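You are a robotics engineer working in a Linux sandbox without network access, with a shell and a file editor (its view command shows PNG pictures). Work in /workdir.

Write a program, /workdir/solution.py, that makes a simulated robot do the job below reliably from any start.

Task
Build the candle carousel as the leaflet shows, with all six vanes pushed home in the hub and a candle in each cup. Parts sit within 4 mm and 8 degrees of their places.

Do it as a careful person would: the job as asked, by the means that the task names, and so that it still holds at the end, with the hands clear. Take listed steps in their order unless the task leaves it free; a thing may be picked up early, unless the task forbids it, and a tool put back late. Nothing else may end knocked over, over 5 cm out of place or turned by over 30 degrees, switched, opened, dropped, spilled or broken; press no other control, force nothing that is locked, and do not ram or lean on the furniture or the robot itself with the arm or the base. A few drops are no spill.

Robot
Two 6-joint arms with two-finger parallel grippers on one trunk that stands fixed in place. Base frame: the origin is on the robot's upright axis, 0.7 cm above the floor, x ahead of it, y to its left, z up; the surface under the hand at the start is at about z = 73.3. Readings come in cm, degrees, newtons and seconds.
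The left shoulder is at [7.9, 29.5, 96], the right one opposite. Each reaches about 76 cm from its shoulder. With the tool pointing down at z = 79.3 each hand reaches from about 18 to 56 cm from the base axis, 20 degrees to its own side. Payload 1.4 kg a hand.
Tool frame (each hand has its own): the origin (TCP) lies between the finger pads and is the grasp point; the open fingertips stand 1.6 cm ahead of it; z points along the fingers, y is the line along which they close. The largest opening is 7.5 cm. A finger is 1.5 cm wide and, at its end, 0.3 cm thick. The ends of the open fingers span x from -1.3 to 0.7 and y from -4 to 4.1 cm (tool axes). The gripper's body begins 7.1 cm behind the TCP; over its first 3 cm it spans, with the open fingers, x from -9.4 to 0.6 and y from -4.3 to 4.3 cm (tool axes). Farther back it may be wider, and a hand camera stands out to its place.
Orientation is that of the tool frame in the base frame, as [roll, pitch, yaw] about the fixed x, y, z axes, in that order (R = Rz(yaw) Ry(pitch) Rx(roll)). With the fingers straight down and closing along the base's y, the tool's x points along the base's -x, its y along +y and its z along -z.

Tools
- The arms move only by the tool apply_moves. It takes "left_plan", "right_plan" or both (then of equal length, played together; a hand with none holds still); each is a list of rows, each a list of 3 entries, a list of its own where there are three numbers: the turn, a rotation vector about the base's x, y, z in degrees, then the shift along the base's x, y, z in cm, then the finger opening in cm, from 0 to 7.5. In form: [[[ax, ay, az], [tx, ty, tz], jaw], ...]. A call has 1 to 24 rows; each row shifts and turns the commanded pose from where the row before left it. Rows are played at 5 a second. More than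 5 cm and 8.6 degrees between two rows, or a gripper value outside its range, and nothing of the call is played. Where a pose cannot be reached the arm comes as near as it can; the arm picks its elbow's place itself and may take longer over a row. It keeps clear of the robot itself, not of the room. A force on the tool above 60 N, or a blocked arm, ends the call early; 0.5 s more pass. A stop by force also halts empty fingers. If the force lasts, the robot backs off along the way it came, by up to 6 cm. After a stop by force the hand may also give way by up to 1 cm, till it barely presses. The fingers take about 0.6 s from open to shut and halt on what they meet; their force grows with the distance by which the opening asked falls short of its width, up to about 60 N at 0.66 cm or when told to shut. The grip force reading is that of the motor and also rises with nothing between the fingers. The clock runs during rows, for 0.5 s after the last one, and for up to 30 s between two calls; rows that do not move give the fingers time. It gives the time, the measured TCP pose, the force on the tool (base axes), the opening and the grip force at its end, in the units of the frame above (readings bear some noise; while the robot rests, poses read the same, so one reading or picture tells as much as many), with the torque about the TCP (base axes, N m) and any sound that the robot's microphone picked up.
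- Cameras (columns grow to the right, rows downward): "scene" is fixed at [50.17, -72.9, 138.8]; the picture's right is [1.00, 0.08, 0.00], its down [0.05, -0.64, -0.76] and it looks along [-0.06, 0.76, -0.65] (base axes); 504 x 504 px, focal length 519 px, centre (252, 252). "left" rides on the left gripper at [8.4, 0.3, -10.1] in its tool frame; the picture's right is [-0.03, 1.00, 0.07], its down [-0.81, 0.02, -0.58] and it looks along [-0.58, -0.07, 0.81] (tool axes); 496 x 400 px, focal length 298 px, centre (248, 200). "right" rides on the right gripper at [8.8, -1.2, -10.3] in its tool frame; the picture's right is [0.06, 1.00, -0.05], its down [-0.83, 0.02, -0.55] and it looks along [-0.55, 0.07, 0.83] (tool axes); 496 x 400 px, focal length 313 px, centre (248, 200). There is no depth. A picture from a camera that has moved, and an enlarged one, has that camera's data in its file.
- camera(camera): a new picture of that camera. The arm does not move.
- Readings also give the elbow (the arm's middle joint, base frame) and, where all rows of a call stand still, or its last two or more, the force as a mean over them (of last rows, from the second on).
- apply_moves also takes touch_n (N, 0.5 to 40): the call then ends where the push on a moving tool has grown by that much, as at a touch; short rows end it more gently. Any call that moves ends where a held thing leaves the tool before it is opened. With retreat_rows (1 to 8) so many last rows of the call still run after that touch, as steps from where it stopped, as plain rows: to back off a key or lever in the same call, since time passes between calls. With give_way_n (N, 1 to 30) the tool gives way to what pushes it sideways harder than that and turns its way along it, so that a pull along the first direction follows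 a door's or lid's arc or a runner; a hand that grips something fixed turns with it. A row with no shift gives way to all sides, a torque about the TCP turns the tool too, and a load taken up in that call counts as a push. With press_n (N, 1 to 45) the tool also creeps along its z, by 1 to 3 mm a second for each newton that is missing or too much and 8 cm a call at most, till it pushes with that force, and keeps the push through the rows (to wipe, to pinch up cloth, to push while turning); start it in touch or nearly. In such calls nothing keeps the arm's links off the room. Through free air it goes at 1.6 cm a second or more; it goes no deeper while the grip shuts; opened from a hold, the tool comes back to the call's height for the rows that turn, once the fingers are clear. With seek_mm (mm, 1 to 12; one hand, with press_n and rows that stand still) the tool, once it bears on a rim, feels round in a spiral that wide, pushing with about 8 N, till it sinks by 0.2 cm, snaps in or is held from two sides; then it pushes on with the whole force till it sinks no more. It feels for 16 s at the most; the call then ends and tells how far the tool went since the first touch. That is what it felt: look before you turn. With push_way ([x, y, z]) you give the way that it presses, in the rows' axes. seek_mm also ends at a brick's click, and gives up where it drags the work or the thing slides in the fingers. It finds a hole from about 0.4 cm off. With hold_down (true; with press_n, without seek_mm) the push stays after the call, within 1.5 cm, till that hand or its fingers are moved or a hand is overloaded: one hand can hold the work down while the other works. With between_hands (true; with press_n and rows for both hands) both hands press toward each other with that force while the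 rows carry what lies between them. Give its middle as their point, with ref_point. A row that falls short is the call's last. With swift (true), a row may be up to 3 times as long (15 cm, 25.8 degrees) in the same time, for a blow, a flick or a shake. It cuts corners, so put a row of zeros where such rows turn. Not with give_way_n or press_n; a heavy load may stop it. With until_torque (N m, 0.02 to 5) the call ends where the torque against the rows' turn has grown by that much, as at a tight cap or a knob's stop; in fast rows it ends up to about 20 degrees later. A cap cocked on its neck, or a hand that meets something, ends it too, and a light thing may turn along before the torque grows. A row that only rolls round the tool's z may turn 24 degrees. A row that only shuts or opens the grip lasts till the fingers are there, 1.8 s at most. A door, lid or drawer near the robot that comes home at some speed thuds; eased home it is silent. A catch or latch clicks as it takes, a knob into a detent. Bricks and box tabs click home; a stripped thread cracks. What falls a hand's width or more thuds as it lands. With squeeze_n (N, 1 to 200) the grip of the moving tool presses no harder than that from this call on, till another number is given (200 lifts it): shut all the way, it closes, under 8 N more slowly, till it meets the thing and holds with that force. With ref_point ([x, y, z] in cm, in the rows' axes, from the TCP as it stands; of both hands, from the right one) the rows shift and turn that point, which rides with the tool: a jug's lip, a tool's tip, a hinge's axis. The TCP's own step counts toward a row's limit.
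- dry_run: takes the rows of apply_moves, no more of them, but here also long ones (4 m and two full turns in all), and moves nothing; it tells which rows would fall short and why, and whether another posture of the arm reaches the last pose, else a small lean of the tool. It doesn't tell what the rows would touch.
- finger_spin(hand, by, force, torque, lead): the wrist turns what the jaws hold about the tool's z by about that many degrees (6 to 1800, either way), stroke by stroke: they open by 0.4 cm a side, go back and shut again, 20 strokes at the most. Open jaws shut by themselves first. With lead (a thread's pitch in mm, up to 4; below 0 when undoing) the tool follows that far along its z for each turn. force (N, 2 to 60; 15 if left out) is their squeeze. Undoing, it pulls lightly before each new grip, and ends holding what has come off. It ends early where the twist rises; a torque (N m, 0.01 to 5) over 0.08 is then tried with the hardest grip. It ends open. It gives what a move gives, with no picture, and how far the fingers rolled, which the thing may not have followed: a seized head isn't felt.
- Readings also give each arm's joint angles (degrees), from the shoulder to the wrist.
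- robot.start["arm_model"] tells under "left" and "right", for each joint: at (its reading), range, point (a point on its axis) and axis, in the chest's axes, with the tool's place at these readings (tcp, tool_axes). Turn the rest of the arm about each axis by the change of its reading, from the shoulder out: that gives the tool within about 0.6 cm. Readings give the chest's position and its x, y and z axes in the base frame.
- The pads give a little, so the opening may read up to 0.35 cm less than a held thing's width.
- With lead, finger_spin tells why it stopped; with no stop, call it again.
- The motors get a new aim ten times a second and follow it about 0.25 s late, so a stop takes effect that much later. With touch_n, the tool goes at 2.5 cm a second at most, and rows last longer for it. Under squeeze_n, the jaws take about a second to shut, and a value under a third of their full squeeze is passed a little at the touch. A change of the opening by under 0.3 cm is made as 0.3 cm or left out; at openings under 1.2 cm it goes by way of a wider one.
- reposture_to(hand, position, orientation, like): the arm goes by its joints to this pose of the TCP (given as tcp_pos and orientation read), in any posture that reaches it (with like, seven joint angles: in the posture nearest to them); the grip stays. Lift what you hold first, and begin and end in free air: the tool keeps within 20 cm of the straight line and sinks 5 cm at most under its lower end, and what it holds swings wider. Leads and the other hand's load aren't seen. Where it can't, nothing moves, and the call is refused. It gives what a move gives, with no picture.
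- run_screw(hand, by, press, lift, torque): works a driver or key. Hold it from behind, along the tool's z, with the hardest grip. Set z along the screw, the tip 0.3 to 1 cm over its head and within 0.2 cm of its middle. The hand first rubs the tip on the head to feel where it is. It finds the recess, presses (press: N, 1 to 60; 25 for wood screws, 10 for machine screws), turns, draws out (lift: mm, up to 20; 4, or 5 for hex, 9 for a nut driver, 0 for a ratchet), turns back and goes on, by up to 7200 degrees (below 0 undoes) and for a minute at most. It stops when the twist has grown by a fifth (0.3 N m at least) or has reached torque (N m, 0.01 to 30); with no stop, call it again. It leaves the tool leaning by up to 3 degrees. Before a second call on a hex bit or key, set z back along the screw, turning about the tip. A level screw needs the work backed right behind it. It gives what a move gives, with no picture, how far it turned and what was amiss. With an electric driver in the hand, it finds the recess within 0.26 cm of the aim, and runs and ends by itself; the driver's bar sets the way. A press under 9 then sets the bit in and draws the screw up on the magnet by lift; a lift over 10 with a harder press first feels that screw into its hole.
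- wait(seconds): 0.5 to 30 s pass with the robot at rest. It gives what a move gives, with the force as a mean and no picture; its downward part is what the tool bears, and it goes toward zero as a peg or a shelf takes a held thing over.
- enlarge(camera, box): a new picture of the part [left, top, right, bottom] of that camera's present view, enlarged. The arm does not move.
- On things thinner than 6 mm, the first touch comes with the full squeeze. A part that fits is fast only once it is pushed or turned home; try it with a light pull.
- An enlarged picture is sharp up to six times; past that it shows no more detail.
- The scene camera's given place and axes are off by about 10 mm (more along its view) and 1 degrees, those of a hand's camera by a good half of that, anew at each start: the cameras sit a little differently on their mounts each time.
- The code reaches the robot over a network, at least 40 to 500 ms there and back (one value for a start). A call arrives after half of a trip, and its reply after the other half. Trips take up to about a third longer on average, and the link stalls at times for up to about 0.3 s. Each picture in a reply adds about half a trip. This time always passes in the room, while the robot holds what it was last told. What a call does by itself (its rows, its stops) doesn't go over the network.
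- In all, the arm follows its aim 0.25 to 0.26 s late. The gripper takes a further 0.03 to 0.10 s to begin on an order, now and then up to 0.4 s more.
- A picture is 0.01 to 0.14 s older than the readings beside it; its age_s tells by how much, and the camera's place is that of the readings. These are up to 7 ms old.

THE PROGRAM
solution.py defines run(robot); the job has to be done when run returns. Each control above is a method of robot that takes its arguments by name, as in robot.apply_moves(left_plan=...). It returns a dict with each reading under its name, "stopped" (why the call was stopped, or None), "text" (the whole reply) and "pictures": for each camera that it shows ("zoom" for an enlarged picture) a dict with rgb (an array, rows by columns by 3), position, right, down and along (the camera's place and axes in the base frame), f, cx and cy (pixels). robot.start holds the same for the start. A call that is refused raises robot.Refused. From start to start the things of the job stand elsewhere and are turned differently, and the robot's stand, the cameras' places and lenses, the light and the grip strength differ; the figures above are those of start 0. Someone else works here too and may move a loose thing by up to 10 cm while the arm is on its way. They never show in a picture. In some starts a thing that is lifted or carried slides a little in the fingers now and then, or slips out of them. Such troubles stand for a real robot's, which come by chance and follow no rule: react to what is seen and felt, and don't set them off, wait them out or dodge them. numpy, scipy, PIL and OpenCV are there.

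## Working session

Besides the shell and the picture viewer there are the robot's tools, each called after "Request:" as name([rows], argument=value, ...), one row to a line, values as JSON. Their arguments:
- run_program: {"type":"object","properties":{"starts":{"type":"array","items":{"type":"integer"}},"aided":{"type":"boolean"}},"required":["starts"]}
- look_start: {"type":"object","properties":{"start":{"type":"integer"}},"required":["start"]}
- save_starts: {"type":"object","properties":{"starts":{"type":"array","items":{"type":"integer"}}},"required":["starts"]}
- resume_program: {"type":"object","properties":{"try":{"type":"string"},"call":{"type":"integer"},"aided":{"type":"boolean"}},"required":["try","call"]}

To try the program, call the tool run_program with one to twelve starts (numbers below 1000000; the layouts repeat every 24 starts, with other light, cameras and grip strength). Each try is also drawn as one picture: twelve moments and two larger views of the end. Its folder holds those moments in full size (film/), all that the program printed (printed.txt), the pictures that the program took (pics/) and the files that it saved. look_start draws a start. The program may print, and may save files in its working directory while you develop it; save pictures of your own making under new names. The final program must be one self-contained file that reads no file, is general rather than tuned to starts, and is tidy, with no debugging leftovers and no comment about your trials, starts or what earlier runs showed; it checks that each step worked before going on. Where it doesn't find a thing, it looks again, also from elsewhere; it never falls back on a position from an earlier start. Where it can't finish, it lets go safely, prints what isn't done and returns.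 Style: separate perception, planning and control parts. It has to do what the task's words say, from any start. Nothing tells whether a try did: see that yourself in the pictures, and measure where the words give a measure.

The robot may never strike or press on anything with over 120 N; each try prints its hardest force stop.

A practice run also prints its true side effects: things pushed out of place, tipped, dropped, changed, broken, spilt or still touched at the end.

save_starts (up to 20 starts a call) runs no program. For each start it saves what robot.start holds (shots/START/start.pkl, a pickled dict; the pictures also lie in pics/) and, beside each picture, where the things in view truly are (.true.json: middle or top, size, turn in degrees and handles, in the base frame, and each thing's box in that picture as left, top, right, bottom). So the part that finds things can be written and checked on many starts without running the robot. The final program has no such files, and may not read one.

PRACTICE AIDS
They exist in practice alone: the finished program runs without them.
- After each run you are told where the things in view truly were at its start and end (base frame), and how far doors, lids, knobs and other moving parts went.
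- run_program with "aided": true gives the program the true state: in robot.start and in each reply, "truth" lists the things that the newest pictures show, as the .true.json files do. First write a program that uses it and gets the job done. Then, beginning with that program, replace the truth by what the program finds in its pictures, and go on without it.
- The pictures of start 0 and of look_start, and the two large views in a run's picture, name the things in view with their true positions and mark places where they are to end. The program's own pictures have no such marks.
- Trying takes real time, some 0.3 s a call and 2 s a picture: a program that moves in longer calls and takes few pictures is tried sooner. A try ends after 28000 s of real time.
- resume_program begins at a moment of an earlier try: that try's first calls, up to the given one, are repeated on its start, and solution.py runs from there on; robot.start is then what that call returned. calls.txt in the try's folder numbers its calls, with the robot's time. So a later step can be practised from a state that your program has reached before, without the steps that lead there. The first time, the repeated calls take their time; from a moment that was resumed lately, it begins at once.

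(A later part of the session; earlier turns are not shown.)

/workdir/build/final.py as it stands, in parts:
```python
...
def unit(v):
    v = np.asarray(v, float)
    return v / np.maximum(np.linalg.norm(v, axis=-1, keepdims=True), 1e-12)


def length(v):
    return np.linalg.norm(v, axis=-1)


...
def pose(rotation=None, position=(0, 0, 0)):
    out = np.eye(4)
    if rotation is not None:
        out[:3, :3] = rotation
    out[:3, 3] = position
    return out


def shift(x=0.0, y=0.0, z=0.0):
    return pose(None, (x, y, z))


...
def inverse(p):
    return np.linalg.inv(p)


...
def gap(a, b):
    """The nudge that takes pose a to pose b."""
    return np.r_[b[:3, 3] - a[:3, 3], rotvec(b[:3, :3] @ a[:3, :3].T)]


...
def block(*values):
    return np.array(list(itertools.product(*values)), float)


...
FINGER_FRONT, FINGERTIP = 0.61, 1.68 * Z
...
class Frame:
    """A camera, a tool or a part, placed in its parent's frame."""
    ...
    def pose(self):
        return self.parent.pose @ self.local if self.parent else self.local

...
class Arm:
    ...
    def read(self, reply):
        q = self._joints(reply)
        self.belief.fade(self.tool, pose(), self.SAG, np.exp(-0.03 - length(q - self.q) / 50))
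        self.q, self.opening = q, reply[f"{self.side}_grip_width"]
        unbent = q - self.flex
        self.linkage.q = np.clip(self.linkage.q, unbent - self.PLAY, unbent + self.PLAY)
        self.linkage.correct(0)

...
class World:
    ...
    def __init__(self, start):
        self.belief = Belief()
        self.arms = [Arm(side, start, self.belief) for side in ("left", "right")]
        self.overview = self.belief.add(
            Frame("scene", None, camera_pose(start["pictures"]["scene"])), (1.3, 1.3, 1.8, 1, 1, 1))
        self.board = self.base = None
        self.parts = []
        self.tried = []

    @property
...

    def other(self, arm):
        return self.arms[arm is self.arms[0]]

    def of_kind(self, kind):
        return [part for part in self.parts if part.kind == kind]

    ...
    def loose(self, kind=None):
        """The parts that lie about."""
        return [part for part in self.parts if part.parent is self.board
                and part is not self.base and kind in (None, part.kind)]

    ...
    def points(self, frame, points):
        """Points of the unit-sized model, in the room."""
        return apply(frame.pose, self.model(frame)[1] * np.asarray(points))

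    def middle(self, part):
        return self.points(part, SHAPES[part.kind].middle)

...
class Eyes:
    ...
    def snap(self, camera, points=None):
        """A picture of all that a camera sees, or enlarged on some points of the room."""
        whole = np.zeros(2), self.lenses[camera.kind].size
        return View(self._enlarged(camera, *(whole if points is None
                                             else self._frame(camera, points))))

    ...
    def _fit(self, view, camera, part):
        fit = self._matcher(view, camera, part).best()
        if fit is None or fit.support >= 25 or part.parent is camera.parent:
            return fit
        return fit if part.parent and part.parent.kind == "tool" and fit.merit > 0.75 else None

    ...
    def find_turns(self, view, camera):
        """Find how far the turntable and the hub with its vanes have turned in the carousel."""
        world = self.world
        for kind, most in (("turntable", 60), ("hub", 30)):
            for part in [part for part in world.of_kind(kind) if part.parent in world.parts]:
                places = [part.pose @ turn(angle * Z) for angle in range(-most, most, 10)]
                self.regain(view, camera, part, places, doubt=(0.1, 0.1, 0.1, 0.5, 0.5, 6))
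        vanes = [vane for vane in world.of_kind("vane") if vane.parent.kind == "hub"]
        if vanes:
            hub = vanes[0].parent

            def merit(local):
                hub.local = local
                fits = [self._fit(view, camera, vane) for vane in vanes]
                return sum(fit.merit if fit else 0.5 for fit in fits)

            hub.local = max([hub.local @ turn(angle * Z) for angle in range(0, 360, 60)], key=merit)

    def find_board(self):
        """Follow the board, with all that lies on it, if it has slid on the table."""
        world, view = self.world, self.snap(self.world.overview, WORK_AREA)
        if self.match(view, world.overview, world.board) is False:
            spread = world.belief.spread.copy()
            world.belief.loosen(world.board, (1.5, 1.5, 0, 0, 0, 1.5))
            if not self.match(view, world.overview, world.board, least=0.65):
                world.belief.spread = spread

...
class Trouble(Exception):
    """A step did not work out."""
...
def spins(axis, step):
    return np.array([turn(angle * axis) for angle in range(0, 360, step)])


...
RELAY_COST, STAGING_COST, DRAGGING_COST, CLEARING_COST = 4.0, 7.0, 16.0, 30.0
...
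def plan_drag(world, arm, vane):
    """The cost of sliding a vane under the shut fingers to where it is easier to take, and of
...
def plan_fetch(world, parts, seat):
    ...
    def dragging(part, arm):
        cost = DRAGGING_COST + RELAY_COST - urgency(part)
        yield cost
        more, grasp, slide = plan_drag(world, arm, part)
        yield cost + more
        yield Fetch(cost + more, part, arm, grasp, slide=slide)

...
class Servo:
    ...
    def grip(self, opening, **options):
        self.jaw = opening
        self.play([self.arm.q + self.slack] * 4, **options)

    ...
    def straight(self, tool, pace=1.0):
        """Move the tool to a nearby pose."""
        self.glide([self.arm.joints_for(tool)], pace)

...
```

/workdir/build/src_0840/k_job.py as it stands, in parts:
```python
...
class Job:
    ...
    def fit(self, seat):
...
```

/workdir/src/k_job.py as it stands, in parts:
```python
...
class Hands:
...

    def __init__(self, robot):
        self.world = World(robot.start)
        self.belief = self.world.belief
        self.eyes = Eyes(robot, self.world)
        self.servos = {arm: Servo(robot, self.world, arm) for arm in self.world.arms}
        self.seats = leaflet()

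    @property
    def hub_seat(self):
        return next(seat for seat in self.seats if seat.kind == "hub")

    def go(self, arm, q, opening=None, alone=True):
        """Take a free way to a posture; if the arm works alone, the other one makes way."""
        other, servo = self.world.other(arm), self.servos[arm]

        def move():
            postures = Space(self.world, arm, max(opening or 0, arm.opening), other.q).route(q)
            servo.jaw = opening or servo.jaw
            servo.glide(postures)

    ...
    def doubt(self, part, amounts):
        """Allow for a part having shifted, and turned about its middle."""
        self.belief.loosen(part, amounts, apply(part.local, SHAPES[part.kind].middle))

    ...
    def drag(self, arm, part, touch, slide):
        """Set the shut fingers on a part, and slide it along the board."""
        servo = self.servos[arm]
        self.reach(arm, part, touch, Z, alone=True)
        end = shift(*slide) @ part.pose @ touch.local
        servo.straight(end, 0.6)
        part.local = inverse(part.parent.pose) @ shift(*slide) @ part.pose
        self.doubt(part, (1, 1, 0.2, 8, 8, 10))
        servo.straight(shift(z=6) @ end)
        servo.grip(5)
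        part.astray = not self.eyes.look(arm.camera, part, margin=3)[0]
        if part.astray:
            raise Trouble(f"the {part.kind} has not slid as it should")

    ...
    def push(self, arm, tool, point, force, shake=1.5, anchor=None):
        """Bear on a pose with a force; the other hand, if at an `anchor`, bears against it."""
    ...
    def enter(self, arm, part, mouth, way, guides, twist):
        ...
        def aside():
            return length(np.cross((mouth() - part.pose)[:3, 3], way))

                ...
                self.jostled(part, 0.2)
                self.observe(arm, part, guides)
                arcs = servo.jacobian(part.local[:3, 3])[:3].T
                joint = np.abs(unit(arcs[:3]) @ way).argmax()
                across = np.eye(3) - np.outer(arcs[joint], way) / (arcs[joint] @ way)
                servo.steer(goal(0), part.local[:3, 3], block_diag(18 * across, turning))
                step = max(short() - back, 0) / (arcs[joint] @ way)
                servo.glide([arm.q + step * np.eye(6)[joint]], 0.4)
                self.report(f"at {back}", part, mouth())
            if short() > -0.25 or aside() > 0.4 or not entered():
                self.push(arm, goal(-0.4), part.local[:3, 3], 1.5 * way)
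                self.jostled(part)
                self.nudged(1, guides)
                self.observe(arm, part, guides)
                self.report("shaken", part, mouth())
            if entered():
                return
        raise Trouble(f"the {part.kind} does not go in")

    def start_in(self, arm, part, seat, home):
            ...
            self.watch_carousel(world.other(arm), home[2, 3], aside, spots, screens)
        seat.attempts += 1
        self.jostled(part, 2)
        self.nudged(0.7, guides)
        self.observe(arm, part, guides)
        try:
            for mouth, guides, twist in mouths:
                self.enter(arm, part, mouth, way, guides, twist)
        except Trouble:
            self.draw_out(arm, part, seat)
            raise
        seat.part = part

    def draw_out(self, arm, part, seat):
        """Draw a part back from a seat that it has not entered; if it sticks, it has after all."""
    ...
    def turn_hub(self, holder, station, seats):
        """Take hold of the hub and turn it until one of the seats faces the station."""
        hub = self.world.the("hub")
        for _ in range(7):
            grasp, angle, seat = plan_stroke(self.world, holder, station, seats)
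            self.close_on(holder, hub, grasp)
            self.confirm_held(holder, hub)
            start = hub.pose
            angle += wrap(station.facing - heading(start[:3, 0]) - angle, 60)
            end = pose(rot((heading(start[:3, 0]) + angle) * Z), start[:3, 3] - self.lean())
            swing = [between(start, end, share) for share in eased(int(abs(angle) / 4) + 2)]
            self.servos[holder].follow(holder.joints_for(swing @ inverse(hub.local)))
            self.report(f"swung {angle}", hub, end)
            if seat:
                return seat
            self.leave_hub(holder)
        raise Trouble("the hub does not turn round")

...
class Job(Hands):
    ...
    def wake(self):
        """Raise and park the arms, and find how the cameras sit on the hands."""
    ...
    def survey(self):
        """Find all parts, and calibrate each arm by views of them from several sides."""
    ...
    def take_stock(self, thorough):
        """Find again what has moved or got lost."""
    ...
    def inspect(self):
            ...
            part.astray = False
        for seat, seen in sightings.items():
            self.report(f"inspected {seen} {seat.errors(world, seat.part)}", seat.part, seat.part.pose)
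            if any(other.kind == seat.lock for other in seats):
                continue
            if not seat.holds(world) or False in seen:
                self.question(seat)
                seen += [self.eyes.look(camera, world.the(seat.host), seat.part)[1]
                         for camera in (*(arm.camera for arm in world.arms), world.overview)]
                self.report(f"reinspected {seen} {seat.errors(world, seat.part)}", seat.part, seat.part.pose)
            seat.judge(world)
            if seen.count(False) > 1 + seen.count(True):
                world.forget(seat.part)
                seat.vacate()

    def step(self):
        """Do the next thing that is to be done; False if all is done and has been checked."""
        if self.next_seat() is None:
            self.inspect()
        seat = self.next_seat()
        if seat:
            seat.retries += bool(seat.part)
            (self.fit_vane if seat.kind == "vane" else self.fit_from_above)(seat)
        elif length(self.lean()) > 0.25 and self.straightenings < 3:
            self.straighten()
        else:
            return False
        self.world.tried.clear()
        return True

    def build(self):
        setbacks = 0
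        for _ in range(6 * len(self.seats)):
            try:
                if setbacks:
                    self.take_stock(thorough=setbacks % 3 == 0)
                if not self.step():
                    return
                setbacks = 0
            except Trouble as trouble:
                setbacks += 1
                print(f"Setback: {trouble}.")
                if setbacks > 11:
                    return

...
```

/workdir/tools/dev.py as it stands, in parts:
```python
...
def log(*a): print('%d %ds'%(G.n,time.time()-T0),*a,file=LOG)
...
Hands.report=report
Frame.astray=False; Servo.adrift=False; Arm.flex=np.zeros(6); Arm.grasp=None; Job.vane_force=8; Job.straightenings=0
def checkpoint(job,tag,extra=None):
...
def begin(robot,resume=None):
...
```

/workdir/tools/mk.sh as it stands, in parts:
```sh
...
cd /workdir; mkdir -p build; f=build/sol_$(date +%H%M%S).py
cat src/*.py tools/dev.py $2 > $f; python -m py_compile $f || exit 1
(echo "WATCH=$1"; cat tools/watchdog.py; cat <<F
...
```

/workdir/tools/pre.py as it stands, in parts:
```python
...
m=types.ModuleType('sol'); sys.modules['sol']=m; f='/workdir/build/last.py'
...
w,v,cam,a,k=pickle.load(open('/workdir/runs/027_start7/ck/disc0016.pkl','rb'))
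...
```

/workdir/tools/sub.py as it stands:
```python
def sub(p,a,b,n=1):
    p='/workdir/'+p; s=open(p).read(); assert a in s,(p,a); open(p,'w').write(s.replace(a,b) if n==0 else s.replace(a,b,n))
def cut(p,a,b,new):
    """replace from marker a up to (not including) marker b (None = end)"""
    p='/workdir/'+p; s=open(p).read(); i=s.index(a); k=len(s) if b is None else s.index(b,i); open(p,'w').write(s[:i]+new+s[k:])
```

View /tmp/m.png

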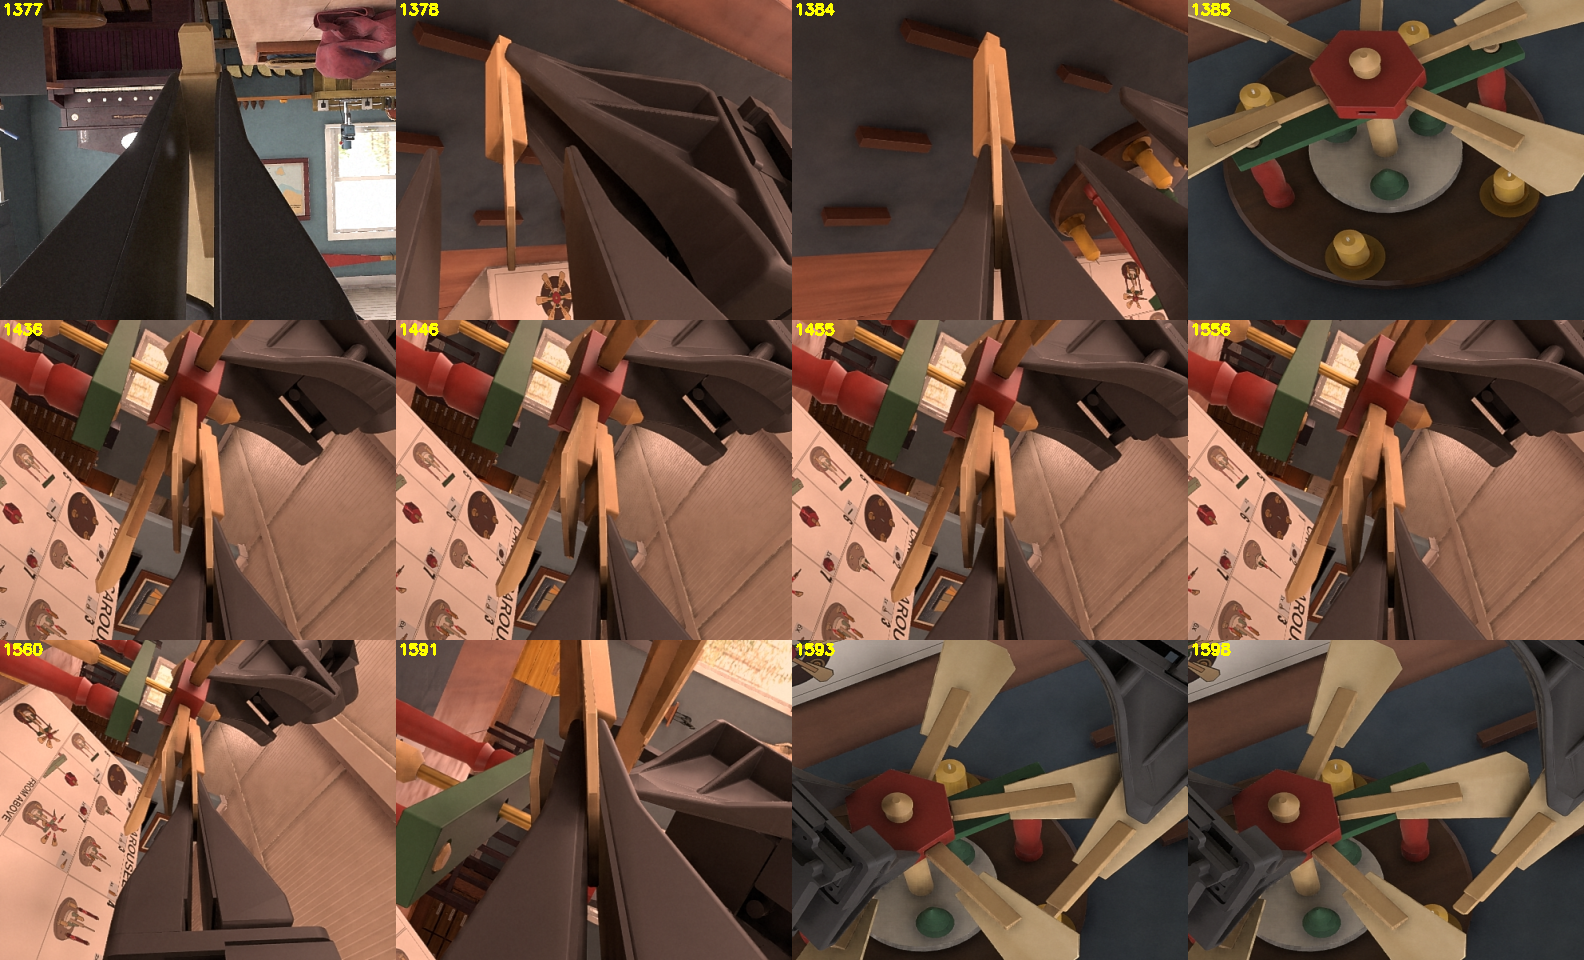

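```bash
cd /workdir; cat src/d_view.py; sed -n 60,142p src/e_fit.py; grep -n "WOOD" src/b_shapes.py
```

```text
# ----------------------------------------------------------------------------------------
# Perception: pictures, fitting shapes to them, and one joint estimate of where things are.
# ----------------------------------------------------------------------------------------

# Each paint's hue and its leeway, then its least and greatest saturation.
PAINTS = {PLAIN: (0, 181, 0, 1), WOOD: (40, 26, 0.1, 0.75), WAX: (42, 24, 0.35, 1),
          RED: (3, 24, 0.42, 1), GREEN: (125, 55, 0.1, 1), WHITE: (0, 181, 0, 0.3),
          BRASS: (42, 24, 0.2, 1), BROWN: (20, 40, 0.05, 1), GREY: (0, 181, 0, 0.3)}


class View:
    """One picture with its lens; the camera's pose is kept elsewhere."""

    def __init__(self, picture):
        self.rgb = picture["rgb"]
        self.f = picture["f"]
        self.centre = np.array([picture["cx"], picture["cy"]]) - 0.5
        self.size = np.array(self.rgb.shape[1::-1])
        levels = cv2.GaussianBlur(self.rgb.astype(np.float32), (0, 0), 0.9)
        around = cv2.GaussianBlur(levels, (0, 0), 4) + 20
        gx, gy = (cv2.Scharr(levels, -1, i, 1 - i) / (32 * around) for i in (1, 0))
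        gx, gy = (cv2.transform(g, 1.6 * np.eye(3) - 1 / 3) for g in (gx, gy))
        self.tensor = cv2.merge([cv2.transform(g, np.ones((1, 3)))
                                 for g in (gx * gx, gx * gy, gy * gy)])
        hue, saturation, _ = cv2.split(cv2.cvtColor(levels, cv2.COLOR_RGB2HSV))
        by_hue = sum((abs(wrap(np.arange(361) - middle)) < leeway) << paint
                     for paint, (middle, leeway, _, _) in PAINTS.items())
        by_saturation = sum((abs(np.linspace(0, 1, 101) - (low + high) / 2) <= (high - low) / 2)
                            << paint for paint, (_, _, low, high) in PAINTS.items())
        self.paints = np.uint16(by_hue[np.int16(hue)] & by_saturation[np.int16(saturation * 100)])

    @cached_property
    def halved(self):
        cx, cy = (self.centre + 0.5) / 2
        rgb = cv2.resize(self.rgb, None, fx=0.5, fy=0.5, interpolation=cv2.INTER_AREA)
        return View({"rgb": rgb, "f": self.f / 2, "cx": cx, "cy": cy})

    def pixels(self, points):
        return self.centre + self.f * points[..., :2] / np.maximum(points[..., 2:], 0.5)

    def rays(self, pixels):
        return np.c_[(pixels - self.centre) / self.f, np.ones(len(pixels))]

    def shows(self, pixels, border=3):
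        return np.all((pixels > border) & (pixels < self.size - 1 - border), -1)

    def contrast(self, pixels, normals):
        """Strength of the edges across the given normals; pixels is a 2-d array of points."""
        t = cv2.remap(self.tensor, np.float32(pixels), None, cv2.INTER_LINEAR)
        nx, ny = np.moveaxis(np.float32(normals), -1, 0)
        across = t[..., 0] * nx * nx + 2 * t[..., 1] * nx * ny + t[..., 2] * ny * ny
        return np.sqrt(np.abs(across)) - np.sqrt(np.abs(t[..., 0] + t[..., 2] - across))

    def painted(self, pixels, paint):
        """A weight that is low where the colour can't be the given paint."""
        flags = cv2.remap(self.paints, np.float32(pixels), None, cv2.INTER_NEAREST)
        return np.float32([0.2, 1])[(flags >> np.uint16(paint)) & 1]

    def likeness(self, pixels, normals, paint):
        """How much the picture looks like the border of something with the given paint."""
        c = np.maximum(self.contrast(pixels, normals), 0)
        return c / (c + 0.04) * self.painted(pixels - 2.5 * normals, paint)

    def edges_near(self, pixels, normals, paint, reach):
        """Offsets and strengths of the edges met along each normal."""
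        steps = np.arange(-reach - 1, reach + 2.0)
        line = pixels[:, None] + steps[:, None] * normals[:, None]
        aside = (normals[:, ::-1] * (1, -1))[:, None]
        c = sum(self.contrast(line + k * aside, normals[:, None]) for k in (-1.3, 0, 1.3)) / 3
        before, here, after = c[:, :-2], c[:, 1:-1], c[:, 2:]
        peak = (here > before) & (here >= after) & (here > 0.008)
        offsets = steps[1:-1] + peak * 0.5 * (after - before) / (2 * here - before - after + 1e-9)
        inside = self.painted(line[:, 1:-1] - 2.5 * normals[:, None], paint[:, None])
        return offsets, peak * here / (np.abs(here) + 0.04) * inside

    def seeds(self, paint, step, reach):
        """Pixels on a grid that have the given paint and a strong edge within reach."""
        strong = np.uint8(self.tensor[..., 0] + self.tensor[..., 2] > 0.04**2)
        near = cv2.dilate(strong, np.ones((2 * reach + 1,) * 2))
        return step * np.argwhere(((self.paints >> paint) & near)[::step, ::step])[:, ::-1]


def camera_pose(picture):
    return pose(np.array([picture[k] for k in ("right", "down", "along")]).T, picture["position"])


        slope = np.c_[normals, -np.sum(normals * points[:, :2] / depth, 1)] * self.view.f / depth
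        slopes = np.c_[slope, np.radians(np.cross(scale * arms, slope)), np.sum(slope * arms, 1)]
        return pixels, normals, outline[3] * outward.any(1), depth[:, 0], slopes

    def slides(self, change, count):
        """Starting values that slide the whole outline onto strong edges."""
        pixels, normals, paint, depth, _ = self.trace(change, self.visible(change, 120))
        if len(pixels) < 12:
            return []
        f, relative = self.view.f, nudge(self.relative, change[:6])
        ray = self.view.rays(pixels).mean(0)
        slope = np.c_[np.eye(2), -ray[:2]] * f / depth.mean()
        arm = ray * depth.mean() - relative[:3, 3]
        slopes = np.c_[slope, np.radians(np.cross(arm, slope)), slope @ arm / self.scale]
        spread = slopes @ self.spread @ slopes.T + np.eye(2)
        reach = np.minimum(3.5 * np.sqrt(np.diag(spread)), 130)
        if reach.max() < 6:
            return [change]
        step = max(1.5, reach.max() / 40)
        grid = np.stack(np.meshgrid(*(np.arange(-r, r, step) for r in reach)), -1)
        shifts = grid.reshape(-1, 2)
        score = self.view.likeness(pixels[:, None] + shifts, normals[:, None], paint[:, None])
        score = cv2.GaussianBlur(score.mean(0).reshape(grid.shape[:2]), (0, 0), 1.0)
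        peak = (score == cv2.dilate(score, np.ones((5, 5)))).ravel()
        weighted = shifts @ np.linalg.inv(spread)
        score = score.ravel() * peak * np.exp(-0.02 * np.sum(weighted * shifts, 1))
        best = [i for i in np.argsort(-score)[:count] if score[i] > 0.6 * score.max()]
        return [change + self.spread @ slopes.T @ weighted[i] for i in best] + [change]

    def refine(self, change, blurs):
        outline = self.visible(change, 150)
        for blur in (*blurs, 2, 1.3):
            if blur == 2:
                outline = self.visible(change, 400)
            pixels, normals, paint, depth, slopes = self.trace(change, outline)
            if len(pixels) < 12:
                return None
            offsets, strength = self.view.edges_near(pixels, normals, paint, int(2.5 * blur) + 2)
            noise = np.maximum(0.4 * blur, 0.012 * self.view.f / depth)
            trust = min(1.0, 80 / len(pixels)) / noise**2
            # Blur makes a whole outline look a little swollen or shrunk; that is allowed for.
            swelling = (paint != PLAIN) * (0.4 + 0.008 * self.view.f / depth)
            expected = np.zeros((len(pixels), 1))
            for width in (blur, blur, 0.8 * blur, 0.7 * blur):
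                pull = strength * np.exp(-0.5 * ((offsets - expected) / width)**2)
                chosen = offsets[np.arange(len(pixels)), pull.argmax(1)]
                weights = pull.max(1) * trust
                swollen = weights * swelling / (1 + weights @ swelling**2)
                weighted = slopes.T * weights - np.outer(slopes.T @ (weights * swelling), swollen)
                information = weighted @ slopes
                step = np.linalg.solve(information + self.stiffness,
                                       weighted @ chosen - self.stiffness @ change)
                moved = slopes @ step
                expected = (moved + swelling * (swollen @ (chosen - moved)))[:, None]
            change = change + step
        near = np.abs(offsets - expected) < np.maximum(1.2, 3 * noise)[:, None]
        found = np.minimum((strength * near).max(1) / 0.35, 1)
        return Fit(nudge(self.relative, change[:6]), information,
                   (information + self.stiffness) @ change, found.mean(), all_round(found, normals),
                   len(pixels), change @ self.stiffness @ change)

    def best(self, good=0.8):
        """The best fit, or None if too little is in view."""
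        fits = []
        for change in self.slides(np.zeros(7), 3):
            for blurs in ((3,), (14, 8, 5, 3)):
                if max((fit.merit for fit in fits), default=0) < good:
                    fits += filter(None, [self.refine(change, blurs)])
        return max(fits, key=lambda fit: fit.merit, default=None)

    def scores(self, shifts):
        """How well the outline matches the picture after each of many shifts in space."""
        outline = self.visible(np.zeros(7), 60)
        if len(outline[0]) < 12:
            return np.zeros(len(shifts))
        _, normals, paint, _, _ = self.trace(np.zeros(7), outline)
        points = np.float32(apply(self.relative, self.scale * outline[0]))[:, None]
        return np.concatenate([
            all_round(self.view.likeness(self.view.pixels(points + some), normals[:, None],
                                         paint[:, None]), normals)
            for some in np.array_split(np.float32(shifts), len(shifts) // 5000 + 1)])


5:PLAIN, WOOD, WAX, RED, GREEN, WHITE, BRASS, BROWN, GREY = range(9)
```

```bash
cd /workdir; cat > /tmp/e4.py <<'E'
exec(open('/workdir/tools/sub.py').read())
K,T,H,G='src/k_job.py','src/i_tasks.py','src/h_eyes.py','src/g_world.py'
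cut(H,'''        vanes = [vane for vane in world.of_kind("vane") if vane.parent.kind == "hub"]''','    def find_board','''        self.find_vanes([(view, camera)])

    def find_vanes(self, views):
        """The hub looks the same after each sixth of a turn, so see on which sides its vanes are.
        Returns whether they are where they were thought to be."""
        vanes = [vane for vane in self.world.of_kind("vane") if vane.parent.kind == "hub"]
        if not vanes:
            return True
        hub, merits = vanes[0].parent, []
        choices = hub.local @ spins(Z, 60)
        for hub.local in choices:
            fits = [self._fit(view, camera, vane) for vane in vanes for view, camera in views]
            merits.append(sum(np.clip(fit.merit, 0.4, 0.8) if fit else 0.6 for fit in fits))
        best = np.argmax(merits) if max(merits) > merits[0] + 0.3 else 0
        hub.local = choices[best]
        self.report(merits)
        return best == 0

    def report(self, merits):
        pass

''')
sub(K,'''            if seat:
                return seat
''','''            if seat and self.eyes.find_vanes([(self.eyes.snap(camera, wheel), camera)
                                              for camera in self.world.cameras]):
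                return seat
''')
sub(K,'''        for _ in range(7):
''','''        wheel = self.world.points(hub, block((-12, 12), (-12, 12), (0, 3)))
        for _ in range(10):
''')
sub(K,"for camera in (*(arm.camera for arm in world.arms), world.overview)]","for camera in world.cameras]")
sub(G,'''    def other(self, arm):''','''    @property
    def cameras(self):
        return [*(arm.camera for arm in self.arms), self.overview]

    def other(self, arm):''')
sub(G,"        self.tried = []\n","        self.tried, self.drags = [], 0  # what has been tried for the present step\n")
sub(K,"        self.world.tried.clear()\n","        self.world.tried, self.world.drags = [], 0\n")
sub(T,"cost = DRAGGING_COST + RELAY_COST - urgency(part)","cost = DRAGGING_COST * (1 + world.drags) + RELAY_COST - urgency(part)")
sub(K,'''                self.report(f"at {back}", part, mouth())
''','''                self.report(f"at {back}", part, mouth())
                if aside() > 1.2:
                    raise Trouble(f"something holds the {part.kind} up")
''')
sub(K,'''        except Trouble:
            self.draw_out(arm, part, seat)
''','''        except Trouble:
            guides[0].astray = True
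            self.draw_out(arm, part, seat)
''')
cut(K,'''        end = shift(*slide) @ part.pose @ touch.local''','''        servo.grip(5)''','''        start = shift(z=0.6) @ part.pose @ touch.local
        self.world.drags += 1
        self.push(arm, start, FINGERTIP, -4 * Z)
        for share in (0.3, 0.65, 1):
            self.push(arm, shift(*share * slide) @ start, FINGERTIP, 1.5 * unit(slide) - 4 * Z, 0)
        self.push(arm, arm.tool.pose, FINGERTIP, np.zeros(3), 0)
        part.local = inverse(part.parent.pose) @ shift(*slide) @ part.pose
        self.doubt(part, (1, 1, 0.2, 8, 8, 10))
        servo.straight(shift(z=5) @ arm.tool.pose)
''')
sub(K,"if setbacks > 11:","if setbacks > 17:")
sub('tools/dev.py',"Frame.astray=False;","Eyes.report=lambda s,m: log('  SOCKETS',np.array(m)-m[0])\nWorld.drags=0; Frame.astray=False;")
E
python /tmp/e4.py; cat tools/final.py | head -30; cat > exp/drag.py <<'E'
def experiment(robot):
    j=begin(robot); j.wake(); j.survey(); w=j.world; R=w.arms[1]
    for at in [w.middle(v) for v in w.loose('vane') if w.middle(v)[2]<w.board.pose[2,3]+1.1][:4]:
        v=min(w.loose('vane'),key=lambda v:length(w.middle(v)-at)); p0=v.pose
        cost,touch,slide=plan_drag(w,R,v); log('DRAG',at,cost,slide,touch.local[:3,3])
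        if slide is None: continue
        try: j.drag(R,v,touch,slide)
        except Trouble as t: log('TROUBLE',t); j.take_stock(False)
        v=min(w.loose('vane'),key=lambda v:length(w.middle(v)-at-slide/2)); log('DRAGGED',slide,w.middle(v)-at,gap(p0,v.pose)[3:]); w.tried=[]
E
tools/mk.sh 1500 exp/drag.py; timeout 200 python tools/pre.py
```

```text
import glob,re,ast,builtins
s='\n\n\n'.join(open(f).read().strip('\n') for f in sorted(glob.glob('/workdir/src/*.py')))+'\n'
s=re.sub(r'\n    def report\(self.*\n        pass\n','',s)
s=re.sub(r'^ *self\.report\(.*\n','',s,flags=re.M)
assert 'report' not in s
open('/workdir/solution.py','w').write(s); open('/workdir/build/final.py','w').write(s)
t=ast.parse(s); print(len(s.splitlines()),'lines, longest',max(map(len,s.splitlines())))
# names that are defined but never used, and used but never defined
words=re.findall(r'\w+',s)
defined={n.name for n in ast.walk(t) if isinstance(n,(ast.FunctionDef,ast.ClassDef))}|{n.id for n in ast.walk(t) if isinstance(n,ast.Name) and isinstance(n.ctx,ast.Store)}|{a.arg for a in ast.walk(t) if isinstance(a,ast.arg)}|{(a.asname or a.name) for a in ast.walk(t) if isinstance(a,ast.alias)}|{n.name for n in ast.walk(t) if isinstance(n,ast.ExceptHandler)}
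print('unused',[d for d in defined if d and words.count(d)==1])
print('undefined',{n.id for n in ast.walk(t) if isinstance(n,ast.Name)}-defined-set(dir(builtins)))
for f in ast.walk(t):
    if isinstance(f,ast.FunctionDef):
        st={n.id for n in ast.walk(f) if isinstance(n,ast.Name) and isinstance(n.ctx,ast.Store)}|{a.arg for a in f.args.args}; ld={n.id for n in ast.walk(f) if isinstance(n,ast.Name) and isinstance(n.ctx,ast.Load)}
        if st-ld-{'_','self'}: print('unused local',f.name,st-ld)
import symtable
top=symtable.symtable(s,'s','exec'); G={x.get_name() for x in top.get_symbols() if x.is_assigned() or x.is_imported() or x.is_namespace()}|set(dir(builtins))
def walk(tb):
    for x in tb.get_symbols():
        if x.is_global() and x.get_name() not in G: print('undefined global',tb.get_name(),x.get_name())
    for c in tb.get_children(): walk(c)
walk(top)
missing [] [True, True, True] True
mount diff [ 0.01  0.   -0.02 -0.    0.    0.  ]
```

Request:
run_program(starts=[739,247,501,726], aided=true)

```text
start 739: the program ran to its end; ended at 210 s after 137 calls; force stops 0; side effects: none; picture: runs/041_start739/film.png
truly, at the start (base frame, cm): carousel turntable middle [49.4, 20.8, 85.1], turned 85.0 degrees; carousel post middle [49.3, 38.3, 84.1], turned -153.0 degrees; carousel post middle [49.7, 32.5, 84.1], turned -142.0 degrees; carousel bridge middle [31.9, 7.7, 76.4], turned 86.0 degrees; vane hub middle [35.9, 23.3, 78.2], turned 53.0 degrees; carousel vane middle [31.1, -12.6, 76.4], turned 116.0 degrees; carousel vane middle [43.0, -15.2, 77.6], turned -87.0 degrees; carousel vane middle [51.6, -14.7, 77.6], turned -87.0 degrees; carousel vane middle [35.2, -32.6, 76.4], turned 7.0 degrees; carousel vane middle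 [43.8, -29.0, 77.6], turned -87.0 degrees; carousel vane middle [54.6, -31.2, 76.4], turned -11.0 degrees; carousel candle middle [55.7, 38.1, 77.6], turned 74.0 degrees; carousel candle middle [48.7, 43.3, 78.4], turned 52.0 degrees; carousel candle middle [23.8, 42.3, 77.6], turned 92.0 degrees; carousel candle middle [42.4, 41.8, 78.4], turned -127.0 degrees; carousel project board middle [41.9, 2.9, 76.2], turned -87.0 degrees
truly, at the end (base frame, cm): carousel turntable middle [49.4, 20.8, 85.1], turned 85.0 degrees; carousel post middle [49.3, 38.3, 84.1], turned -153.0 degrees; carousel post middle [49.7, 32.5, 84.1], turned -142.0 degrees; carousel bridge middle [31.9, 7.7, 76.4], turned 86.0 degrees; vane hub middle [35.9, 23.3, 78.2], turned 53.0 degrees; carousel vane middle [31.2, -12.5, 76.4], turned 116.0 degrees; carousel vane middle [43.0, -15.2, 77.6], turned -87.0 degrees; carousel vane middle [51.6, -14.7, 77.6], turned -87.0 degrees; carousel vane middle [35.3, -32.6, 76.4], turned 4.0 degrees; carousel vane middle [43.8, -29.0, 77.6], turned -87.0 degrees; carousel vane middle [54.3, -31.3, 76.4], turned -10.0 degrees; carousel candle middle [55.7, 38.1, 77.6], turned 74.0 degrees; carousel candle middle [48.7, 43.3, 78.4], turned 52.0 degrees; carousel candle middle [42.4, 41.8, 78.4], turned -127.0 degrees; carousel project board middle [41.9, 2.9, 76.2], turned -87.0 degrees; carousel base middle [44.8, 3.1, 77.4], turned -87.0 degrees

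start 247: the program ran to its end; ended at 153 s after 108 calls; force stops 0; side effects: none; picture: runs/041_start247/film.png
truly, at the start (base frame, cm): carousel turntable middle [52.6, 28.6, 84.8], turned 144.0 degrees; carousel post middle [53.9, 47.2, 83.8], turned -117.0 degrees; carousel post middle [54.4, 41.5, 83.8], turned -165.0 degrees; carousel bridge middle [37.0, 40.8, 76.0], turned 90.0 degrees; vane hub middle [41.6, 29.9, 77.8], turned 98.0 degrees; carousel vane middle [40.4, -6.6, 77.4], turned 14.0 degrees; carousel vane middle [54.9, -1.6, 76.1], turned -164.0 degrees; carousel vane middle [66.5, -15.6, 75.4], turned -121.0 degrees; carousel vane middle [42.2, -26.5, 76.2], turned -100.0 degrees; carousel vane middle [49.8, -20.8, 77.3], turned -85.0 degrees; carousel vane middle [58.5, -20.1, 77.3], turned -85.0 degrees; carousel candle middle [42.7, 48.7, 78.1], turned -122.0 degrees; carousel candle middle [45.6, 47.8, 78.1], turned 171.0 degrees; carousel candle middle [41.9, 36.2, 78.1], turned 167.0 degrees; carousel candle middle [36.0, 10.7, 78.1], turned -119.0 degrees; carousel project board middle [47.2, 11.4, 75.9], turned -85.0 degrees
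truly, at the end (base frame, cm): carousel turntable middle [52.6, 28.6, 84.8], turned 144.0 degrees; carousel post middle [53.9, 47.2, 83.8], turned -117.0 degrees; carousel post middle [54.4, 41.5, 83.8], turned -165.0 degrees; carousel bridge middle [37.0, 40.8, 76.0], turned 90.0 degrees; vane hub middle [41.6, 29.9, 77.8], turned 98.0 degrees; carousel vane middle [40.4, -6.6, 77.4], turned 15.0 degrees; carousel vane middle [54.9, -1.6, 76.1], turned -164.0 degrees; carousel vane middle [66.5, -15.6, 75.4], turned -121.0 degrees; carousel vane middle [43.8, -28.8, 76.2], turned -102.0 degrees; carousel vane middle [49.8, -20.8, 77.3], turned -85.0 degrees; carousel vane middle [58.5, -20.1, 77.3], turned -85.0 degrees; carousel candle middle [42.7, 48.7, 78.1], turned -122.0 degrees; carousel candle middle [45.6, 47.8, 78.1], turned 171.0 degrees; carousel candle middle [41.9, 36.2, 78.1], turned 167.0 degrees; carousel candle middle [36.0, 10.7, 78.1], turned -119.0 degrees; carousel base middle [50.1, 11.6, 77.1], turned -85.0 degrees

start 501: the program ran to its end; ended at 137 s after 106 calls; force stops 0; side effects: none; picture: runs/041_start501/film.png
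truly, at the start (base frame, cm): carousel turntable middle [50.9, 23.5, 84.1], turned 77.0 degrees; carousel post middle [53.0, 41.2, 83.2], turned -36.0 degrees; carousel post middle [52.8, 35.5, 83.2], turned -118.0 degrees; carousel bridge middle [29.8, 17.9, 75.6], turned 99.0 degrees; vane hub middle [41.0, 26.7, 77.3], turned -155.0 degrees; carousel vane middle [33.8, -10.3, 76.8], turned 88.0 degrees; carousel vane middle [43.1, -9.1, 76.8], turned -162.0 degrees; carousel vane middle [57.5, -13.2, 74.9], turned -92.0 degrees; carousel vane middle [33.2, -24.1, 76.8], turned -118.0 degrees; carousel vane middle [41.9, -24.1, 76.8], turned -92.0 degrees; carousel vane middle [53.2, -30.4, 75.6], turned 86.0 degrees; carousel candle middle [38.9, 37.9, 77.6], turned 43.0 degrees; carousel candle middle [56.0, 34.4, 77.6], turned 122.0 degrees; carousel candle middle [46.6, 49.4, 76.8], turned -126.0 degrees; carousel candle middle [47.1, 34.6, 77.6], turned -101.0 degrees; carousel project board middle [42.7, 7.3, 75.4], turned -92.0 degrees
truly, at the end (base frame, cm): carousel turntable middle [50.9, 23.5, 84.1], turned 77.0 degrees; carousel post middle [53.0, 41.2, 83.2], turned -36.0 degrees; carousel post middle [52.8, 35.5, 83.2], turned -118.0 degrees; carousel bridge middle [29.8, 17.9, 75.6], turned 99.0 degrees; vane hub middle [41.0, 26.7, 77.3], turned -155.0 degrees; carousel vane middle [33.8, -10.3, 76.8], turned 88.0 degrees; carousel vane middle [43.1, -9.1, 76.8], turned -162.0 degrees; carousel vane middle [57.5, -12.9, 74.9], turned -95.0 degrees; carousel vane middle [41.9, -24.1, 76.8], turned -92.0 degrees; carousel vane middle [52.2, -32.1, 75.6], turned 85.0 degrees; carousel candle middle [38.9, 37.9, 77.6], turned 43.0 degrees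; carousel candle middle [56.0, 34.4, 77.6], turned 122.0 degrees; carousel candle middle [46.6, 49.4, 76.8], turned -126.0 degrees; carousel candle middle [47.1, 34.6, 77.6], turned -101.0 degrees; carousel base middle [45.5, 7.2, 76.6], turned -92.0 degrees; carousel project board middle [42.7, 7.3, 75.4], turned -92.0 degrees

start 726: the program ran to its end; ended at 267 s after 189 calls; force stops 0; side effects: none; picture: runs/041_start726/film.png
truly, at the start (base frame, cm): carousel turntable middle [49.7, 17.4, 83.4], turned 115.0 degrees; carousel post middle [52.8, 35.0, 82.4], turned 153.0 degrees; carousel post middle [53.2, 29.3, 82.4], turned -142.0 degrees; carousel bridge middle [35.8, 2.5, 74.6], turned 95.0 degrees; vane hub middle [39.5, 21.5, 76.4], turned 143.0 degrees; carousel vane middle [58.4, -17.5, 75.3], turned -8.0 degrees; carousel vane middle [42.6, -18.1, 74.8], turned 133.0 degrees; carousel vane middle [30.8, -13.3, 73.9], turned -82.0 degrees; carousel vane middle [35.0, -32.2, 74.7], turned 136.0 degrees; carousel vane middle [51.3, -30.5, 74.7], turned 89.0 degrees; carousel vane middle [59.6, -38.6, 74.7], turned 141.0 degrees; carousel candle middle [33.8, 36.1, 76.7], turned -134.0 degrees; carousel candle middle [35.1, 41.2, 75.8], turned -11.0 degrees; carousel candle middle [55.0, 37.2, 76.7], turned 113.0 degrees; carousel candle middle [43.6, 39.2, 76.7], turned 111.0 degrees
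truly, at the end (base frame, cm): carousel turntable middle [49.7, 17.4, 83.4], turned 115.0 degrees; carousel post middle [52.8, 35.0, 82.4], turned 153.0 degrees; carousel post middle [53.2, 29.3, 82.4], turned -142.0 degrees; carousel bridge middle [35.8, 2.5, 74.6], turned 95.0 degrees; vane hub middle [39.5, 21.5, 76.4], turned 143.0 degrees; carousel vane middle [58.4, -17.5, 75.3], turned -8.0 degrees; carousel vane middle [42.1, -17.0, 74.8], turned 131.0 degrees; carousel vane middle [30.5, -13.4, 73.9], turned -82.0 degrees; carousel vane middle [35.0, -32.2, 74.7], turned 136.0 degrees; carousel vane middle [51.7, -32.6, 74.7], turned 89.0 degrees; carousel vane middle [58.5, -40.9, 73.9], turned -176.0 degrees; carousel candle middle [33.8, 36.1, 76.7], turned -134.0 degrees; carousel candle middle [35.1, 41.2, 75.8], turned -11.0 degrees; carousel candle middle [55.0, 37.2, 76.7], turned 113.0 degrees; carousel candle middle [43.6, 39.2, 76.7], turned 111.0 degrees; carousel project board middle [45.6, -0.5, 74.5], turned -86.0 degrees
```

```bash
cd /workdir && ls && ls runs | tail -20 && grep -E "DRAG|TROUBLE" runs/041_*/log.txt | head -60
```

```text
__pycache__
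build
exp
pics
runs
shots
solution.py
src
src_030
src_032
src_033
src_034
src_036
src_037
src_038
src_040
start0
tools
v
038_start617
038_start619
039_start0
040_start721
040_start722
040_start723
040_start725
040_start726
040_start729
040_start730
040_start733
040_start734
040_start735
040_start738
040_start739
041_start247
041_start501
041_start726
041_start739
mock
runs/041_start247/log.txt:85 144s DRAG [54.36 -1.48 76.01] inf None [ 56.64   1.21 -78.3 ]
runs/041_start247/log.txt:85 144s DRAG [ 66.09 -15.4   75.36] inf None [ 22.74 -16.51 -98.58]
runs/041_start247/log.txt:85 145s DRAG [ 41.89 -26.76  76.  ] 5.845675857382869 [ 1.5 -2.6  0. ] [ 5.06 -1.17  0.91]
runs/041_start247/log.txt:108 219s DRAGGED [ 1.5 -2.6  0. ] [ 1.17 -2.29 -0.08] [ 1.25  7.17 -0.93]
runs/041_start501/log.txt:72 110s DRAG [ 53.78 -29.52  75.4 ] 2.0448134186185127 [-1.5 -2.6  0. ] [ 2.42 -0.23  1.46]
runs/041_start501/log.txt:93 167s DRAGGED [-1.5 -2.6  0. ] [-0.86 -1.8  -0.2 ] [ 3.64  7.35 -0.52]
runs/041_start501/log.txt:93 168s DRAG [ 57.77 -12.38  74.69] 36.8739700582222 [ 2.5  -4.33  0.  ] [ 3.19 -1.23  0.44]
runs/041_start501/log.txt:102 180s TROUBLE the fingers do not get to the vane
runs/041_start501/log.txt:106 184s DRAGGED [ 2.5  -4.33  0.  ] [ 0.2   0.13 -0.18] [ 0.31 -1.04  0.31]
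runs/041_start726/log.txt:88 152s DRAG [ 61.38 -38.98  74.74] 10.469817231504745 [-2.82 -1.03  0.  ] [3.01 0.5  1.34]
runs/041_start726/log.txt:109 219s TROUBLE the vane has not slid as it should
runs/041_start726/log.txt:125 244s DRAGGED [-2.82 -1.03  0.  ] [-1.45 -2.18 -0.86] [27.89 -8.79 42.38]
runs/041_start726/log.txt:125 245s DRAG [ 32.44 -13.44  74.01] 7.014249052257721 [-2.82 -1.03  0.  ] [ 5.19 -0.21  1.45]
runs/041_start726/log.txt:147 290s DRAGGED [-2.82 -1.03  0.  ] [-0.37  0.18 -0.22] [-0.21  2.29 -0.63]
runs/041_start726/log.txt:147 291s DRAG [ 52.98 -30.79  74.77] 3.8706958537798313 [ 0.52 -2.95  0.  ] [ 5.01 -0.23  1.46]
runs/041_start726/log.txt:168 347s DRAGGED [ 0.52 -2.95  0.  ] [-0.28 -2.2  -0.29] [-0.02  0.66  0.01]
runs/041_start726/log.txt:168 347s DRAG [ 44.33 -18.29  74.89] 4.1367797264012065 [-2.3   1.93  0.  ] [ 5.12 -0.    1.48]
runs/041_start726/log.txt:189 397s DRAGGED [-2.3   1.93  0.  ] [-0.92  1.21 -0.37] [ 1.41 -1.91 -2.03]
runs/041_start739/log.txt:70 115s DRAG [ 56.54 -30.93  76.45] 3.222994879855369 [-2.82 -1.03  0.  ] [ 4.95 -0.23  1.46]
runs/041_start739/log.txt:94 188s DRAGGED [-2.82 -1.03  0.  ] [-1.32 -0.26 -0.29] [0.49 0.28 0.03]
runs/041_start739/log.txt:94 189s DRAG [ 37.05 -32.57  76.47] 3.0870706402840873 [ 0.52 -2.95  0.  ] [ 2.34 -0.33  1.44]
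runs/041_start739/log.txt:116 240s DRAGGED [ 0.52 -2.95  0.  ] [-0.93 -0.17 -0.34] [-4.33  1.36 -3.03]
runs/041_start739/log.txt:116 241s DRAG [ 32.63 -12.57  76.39] 3.730303389180185 [-4.7   1.71  0.  ] [ 4.89 -0.24  1.46]
runs/041_start739/log.txt:137 282s DRAGGED [-4.7   1.71  0.  ] [-0.54  0.8  -0.34] [ 0.48 -0.31  0.28]
```

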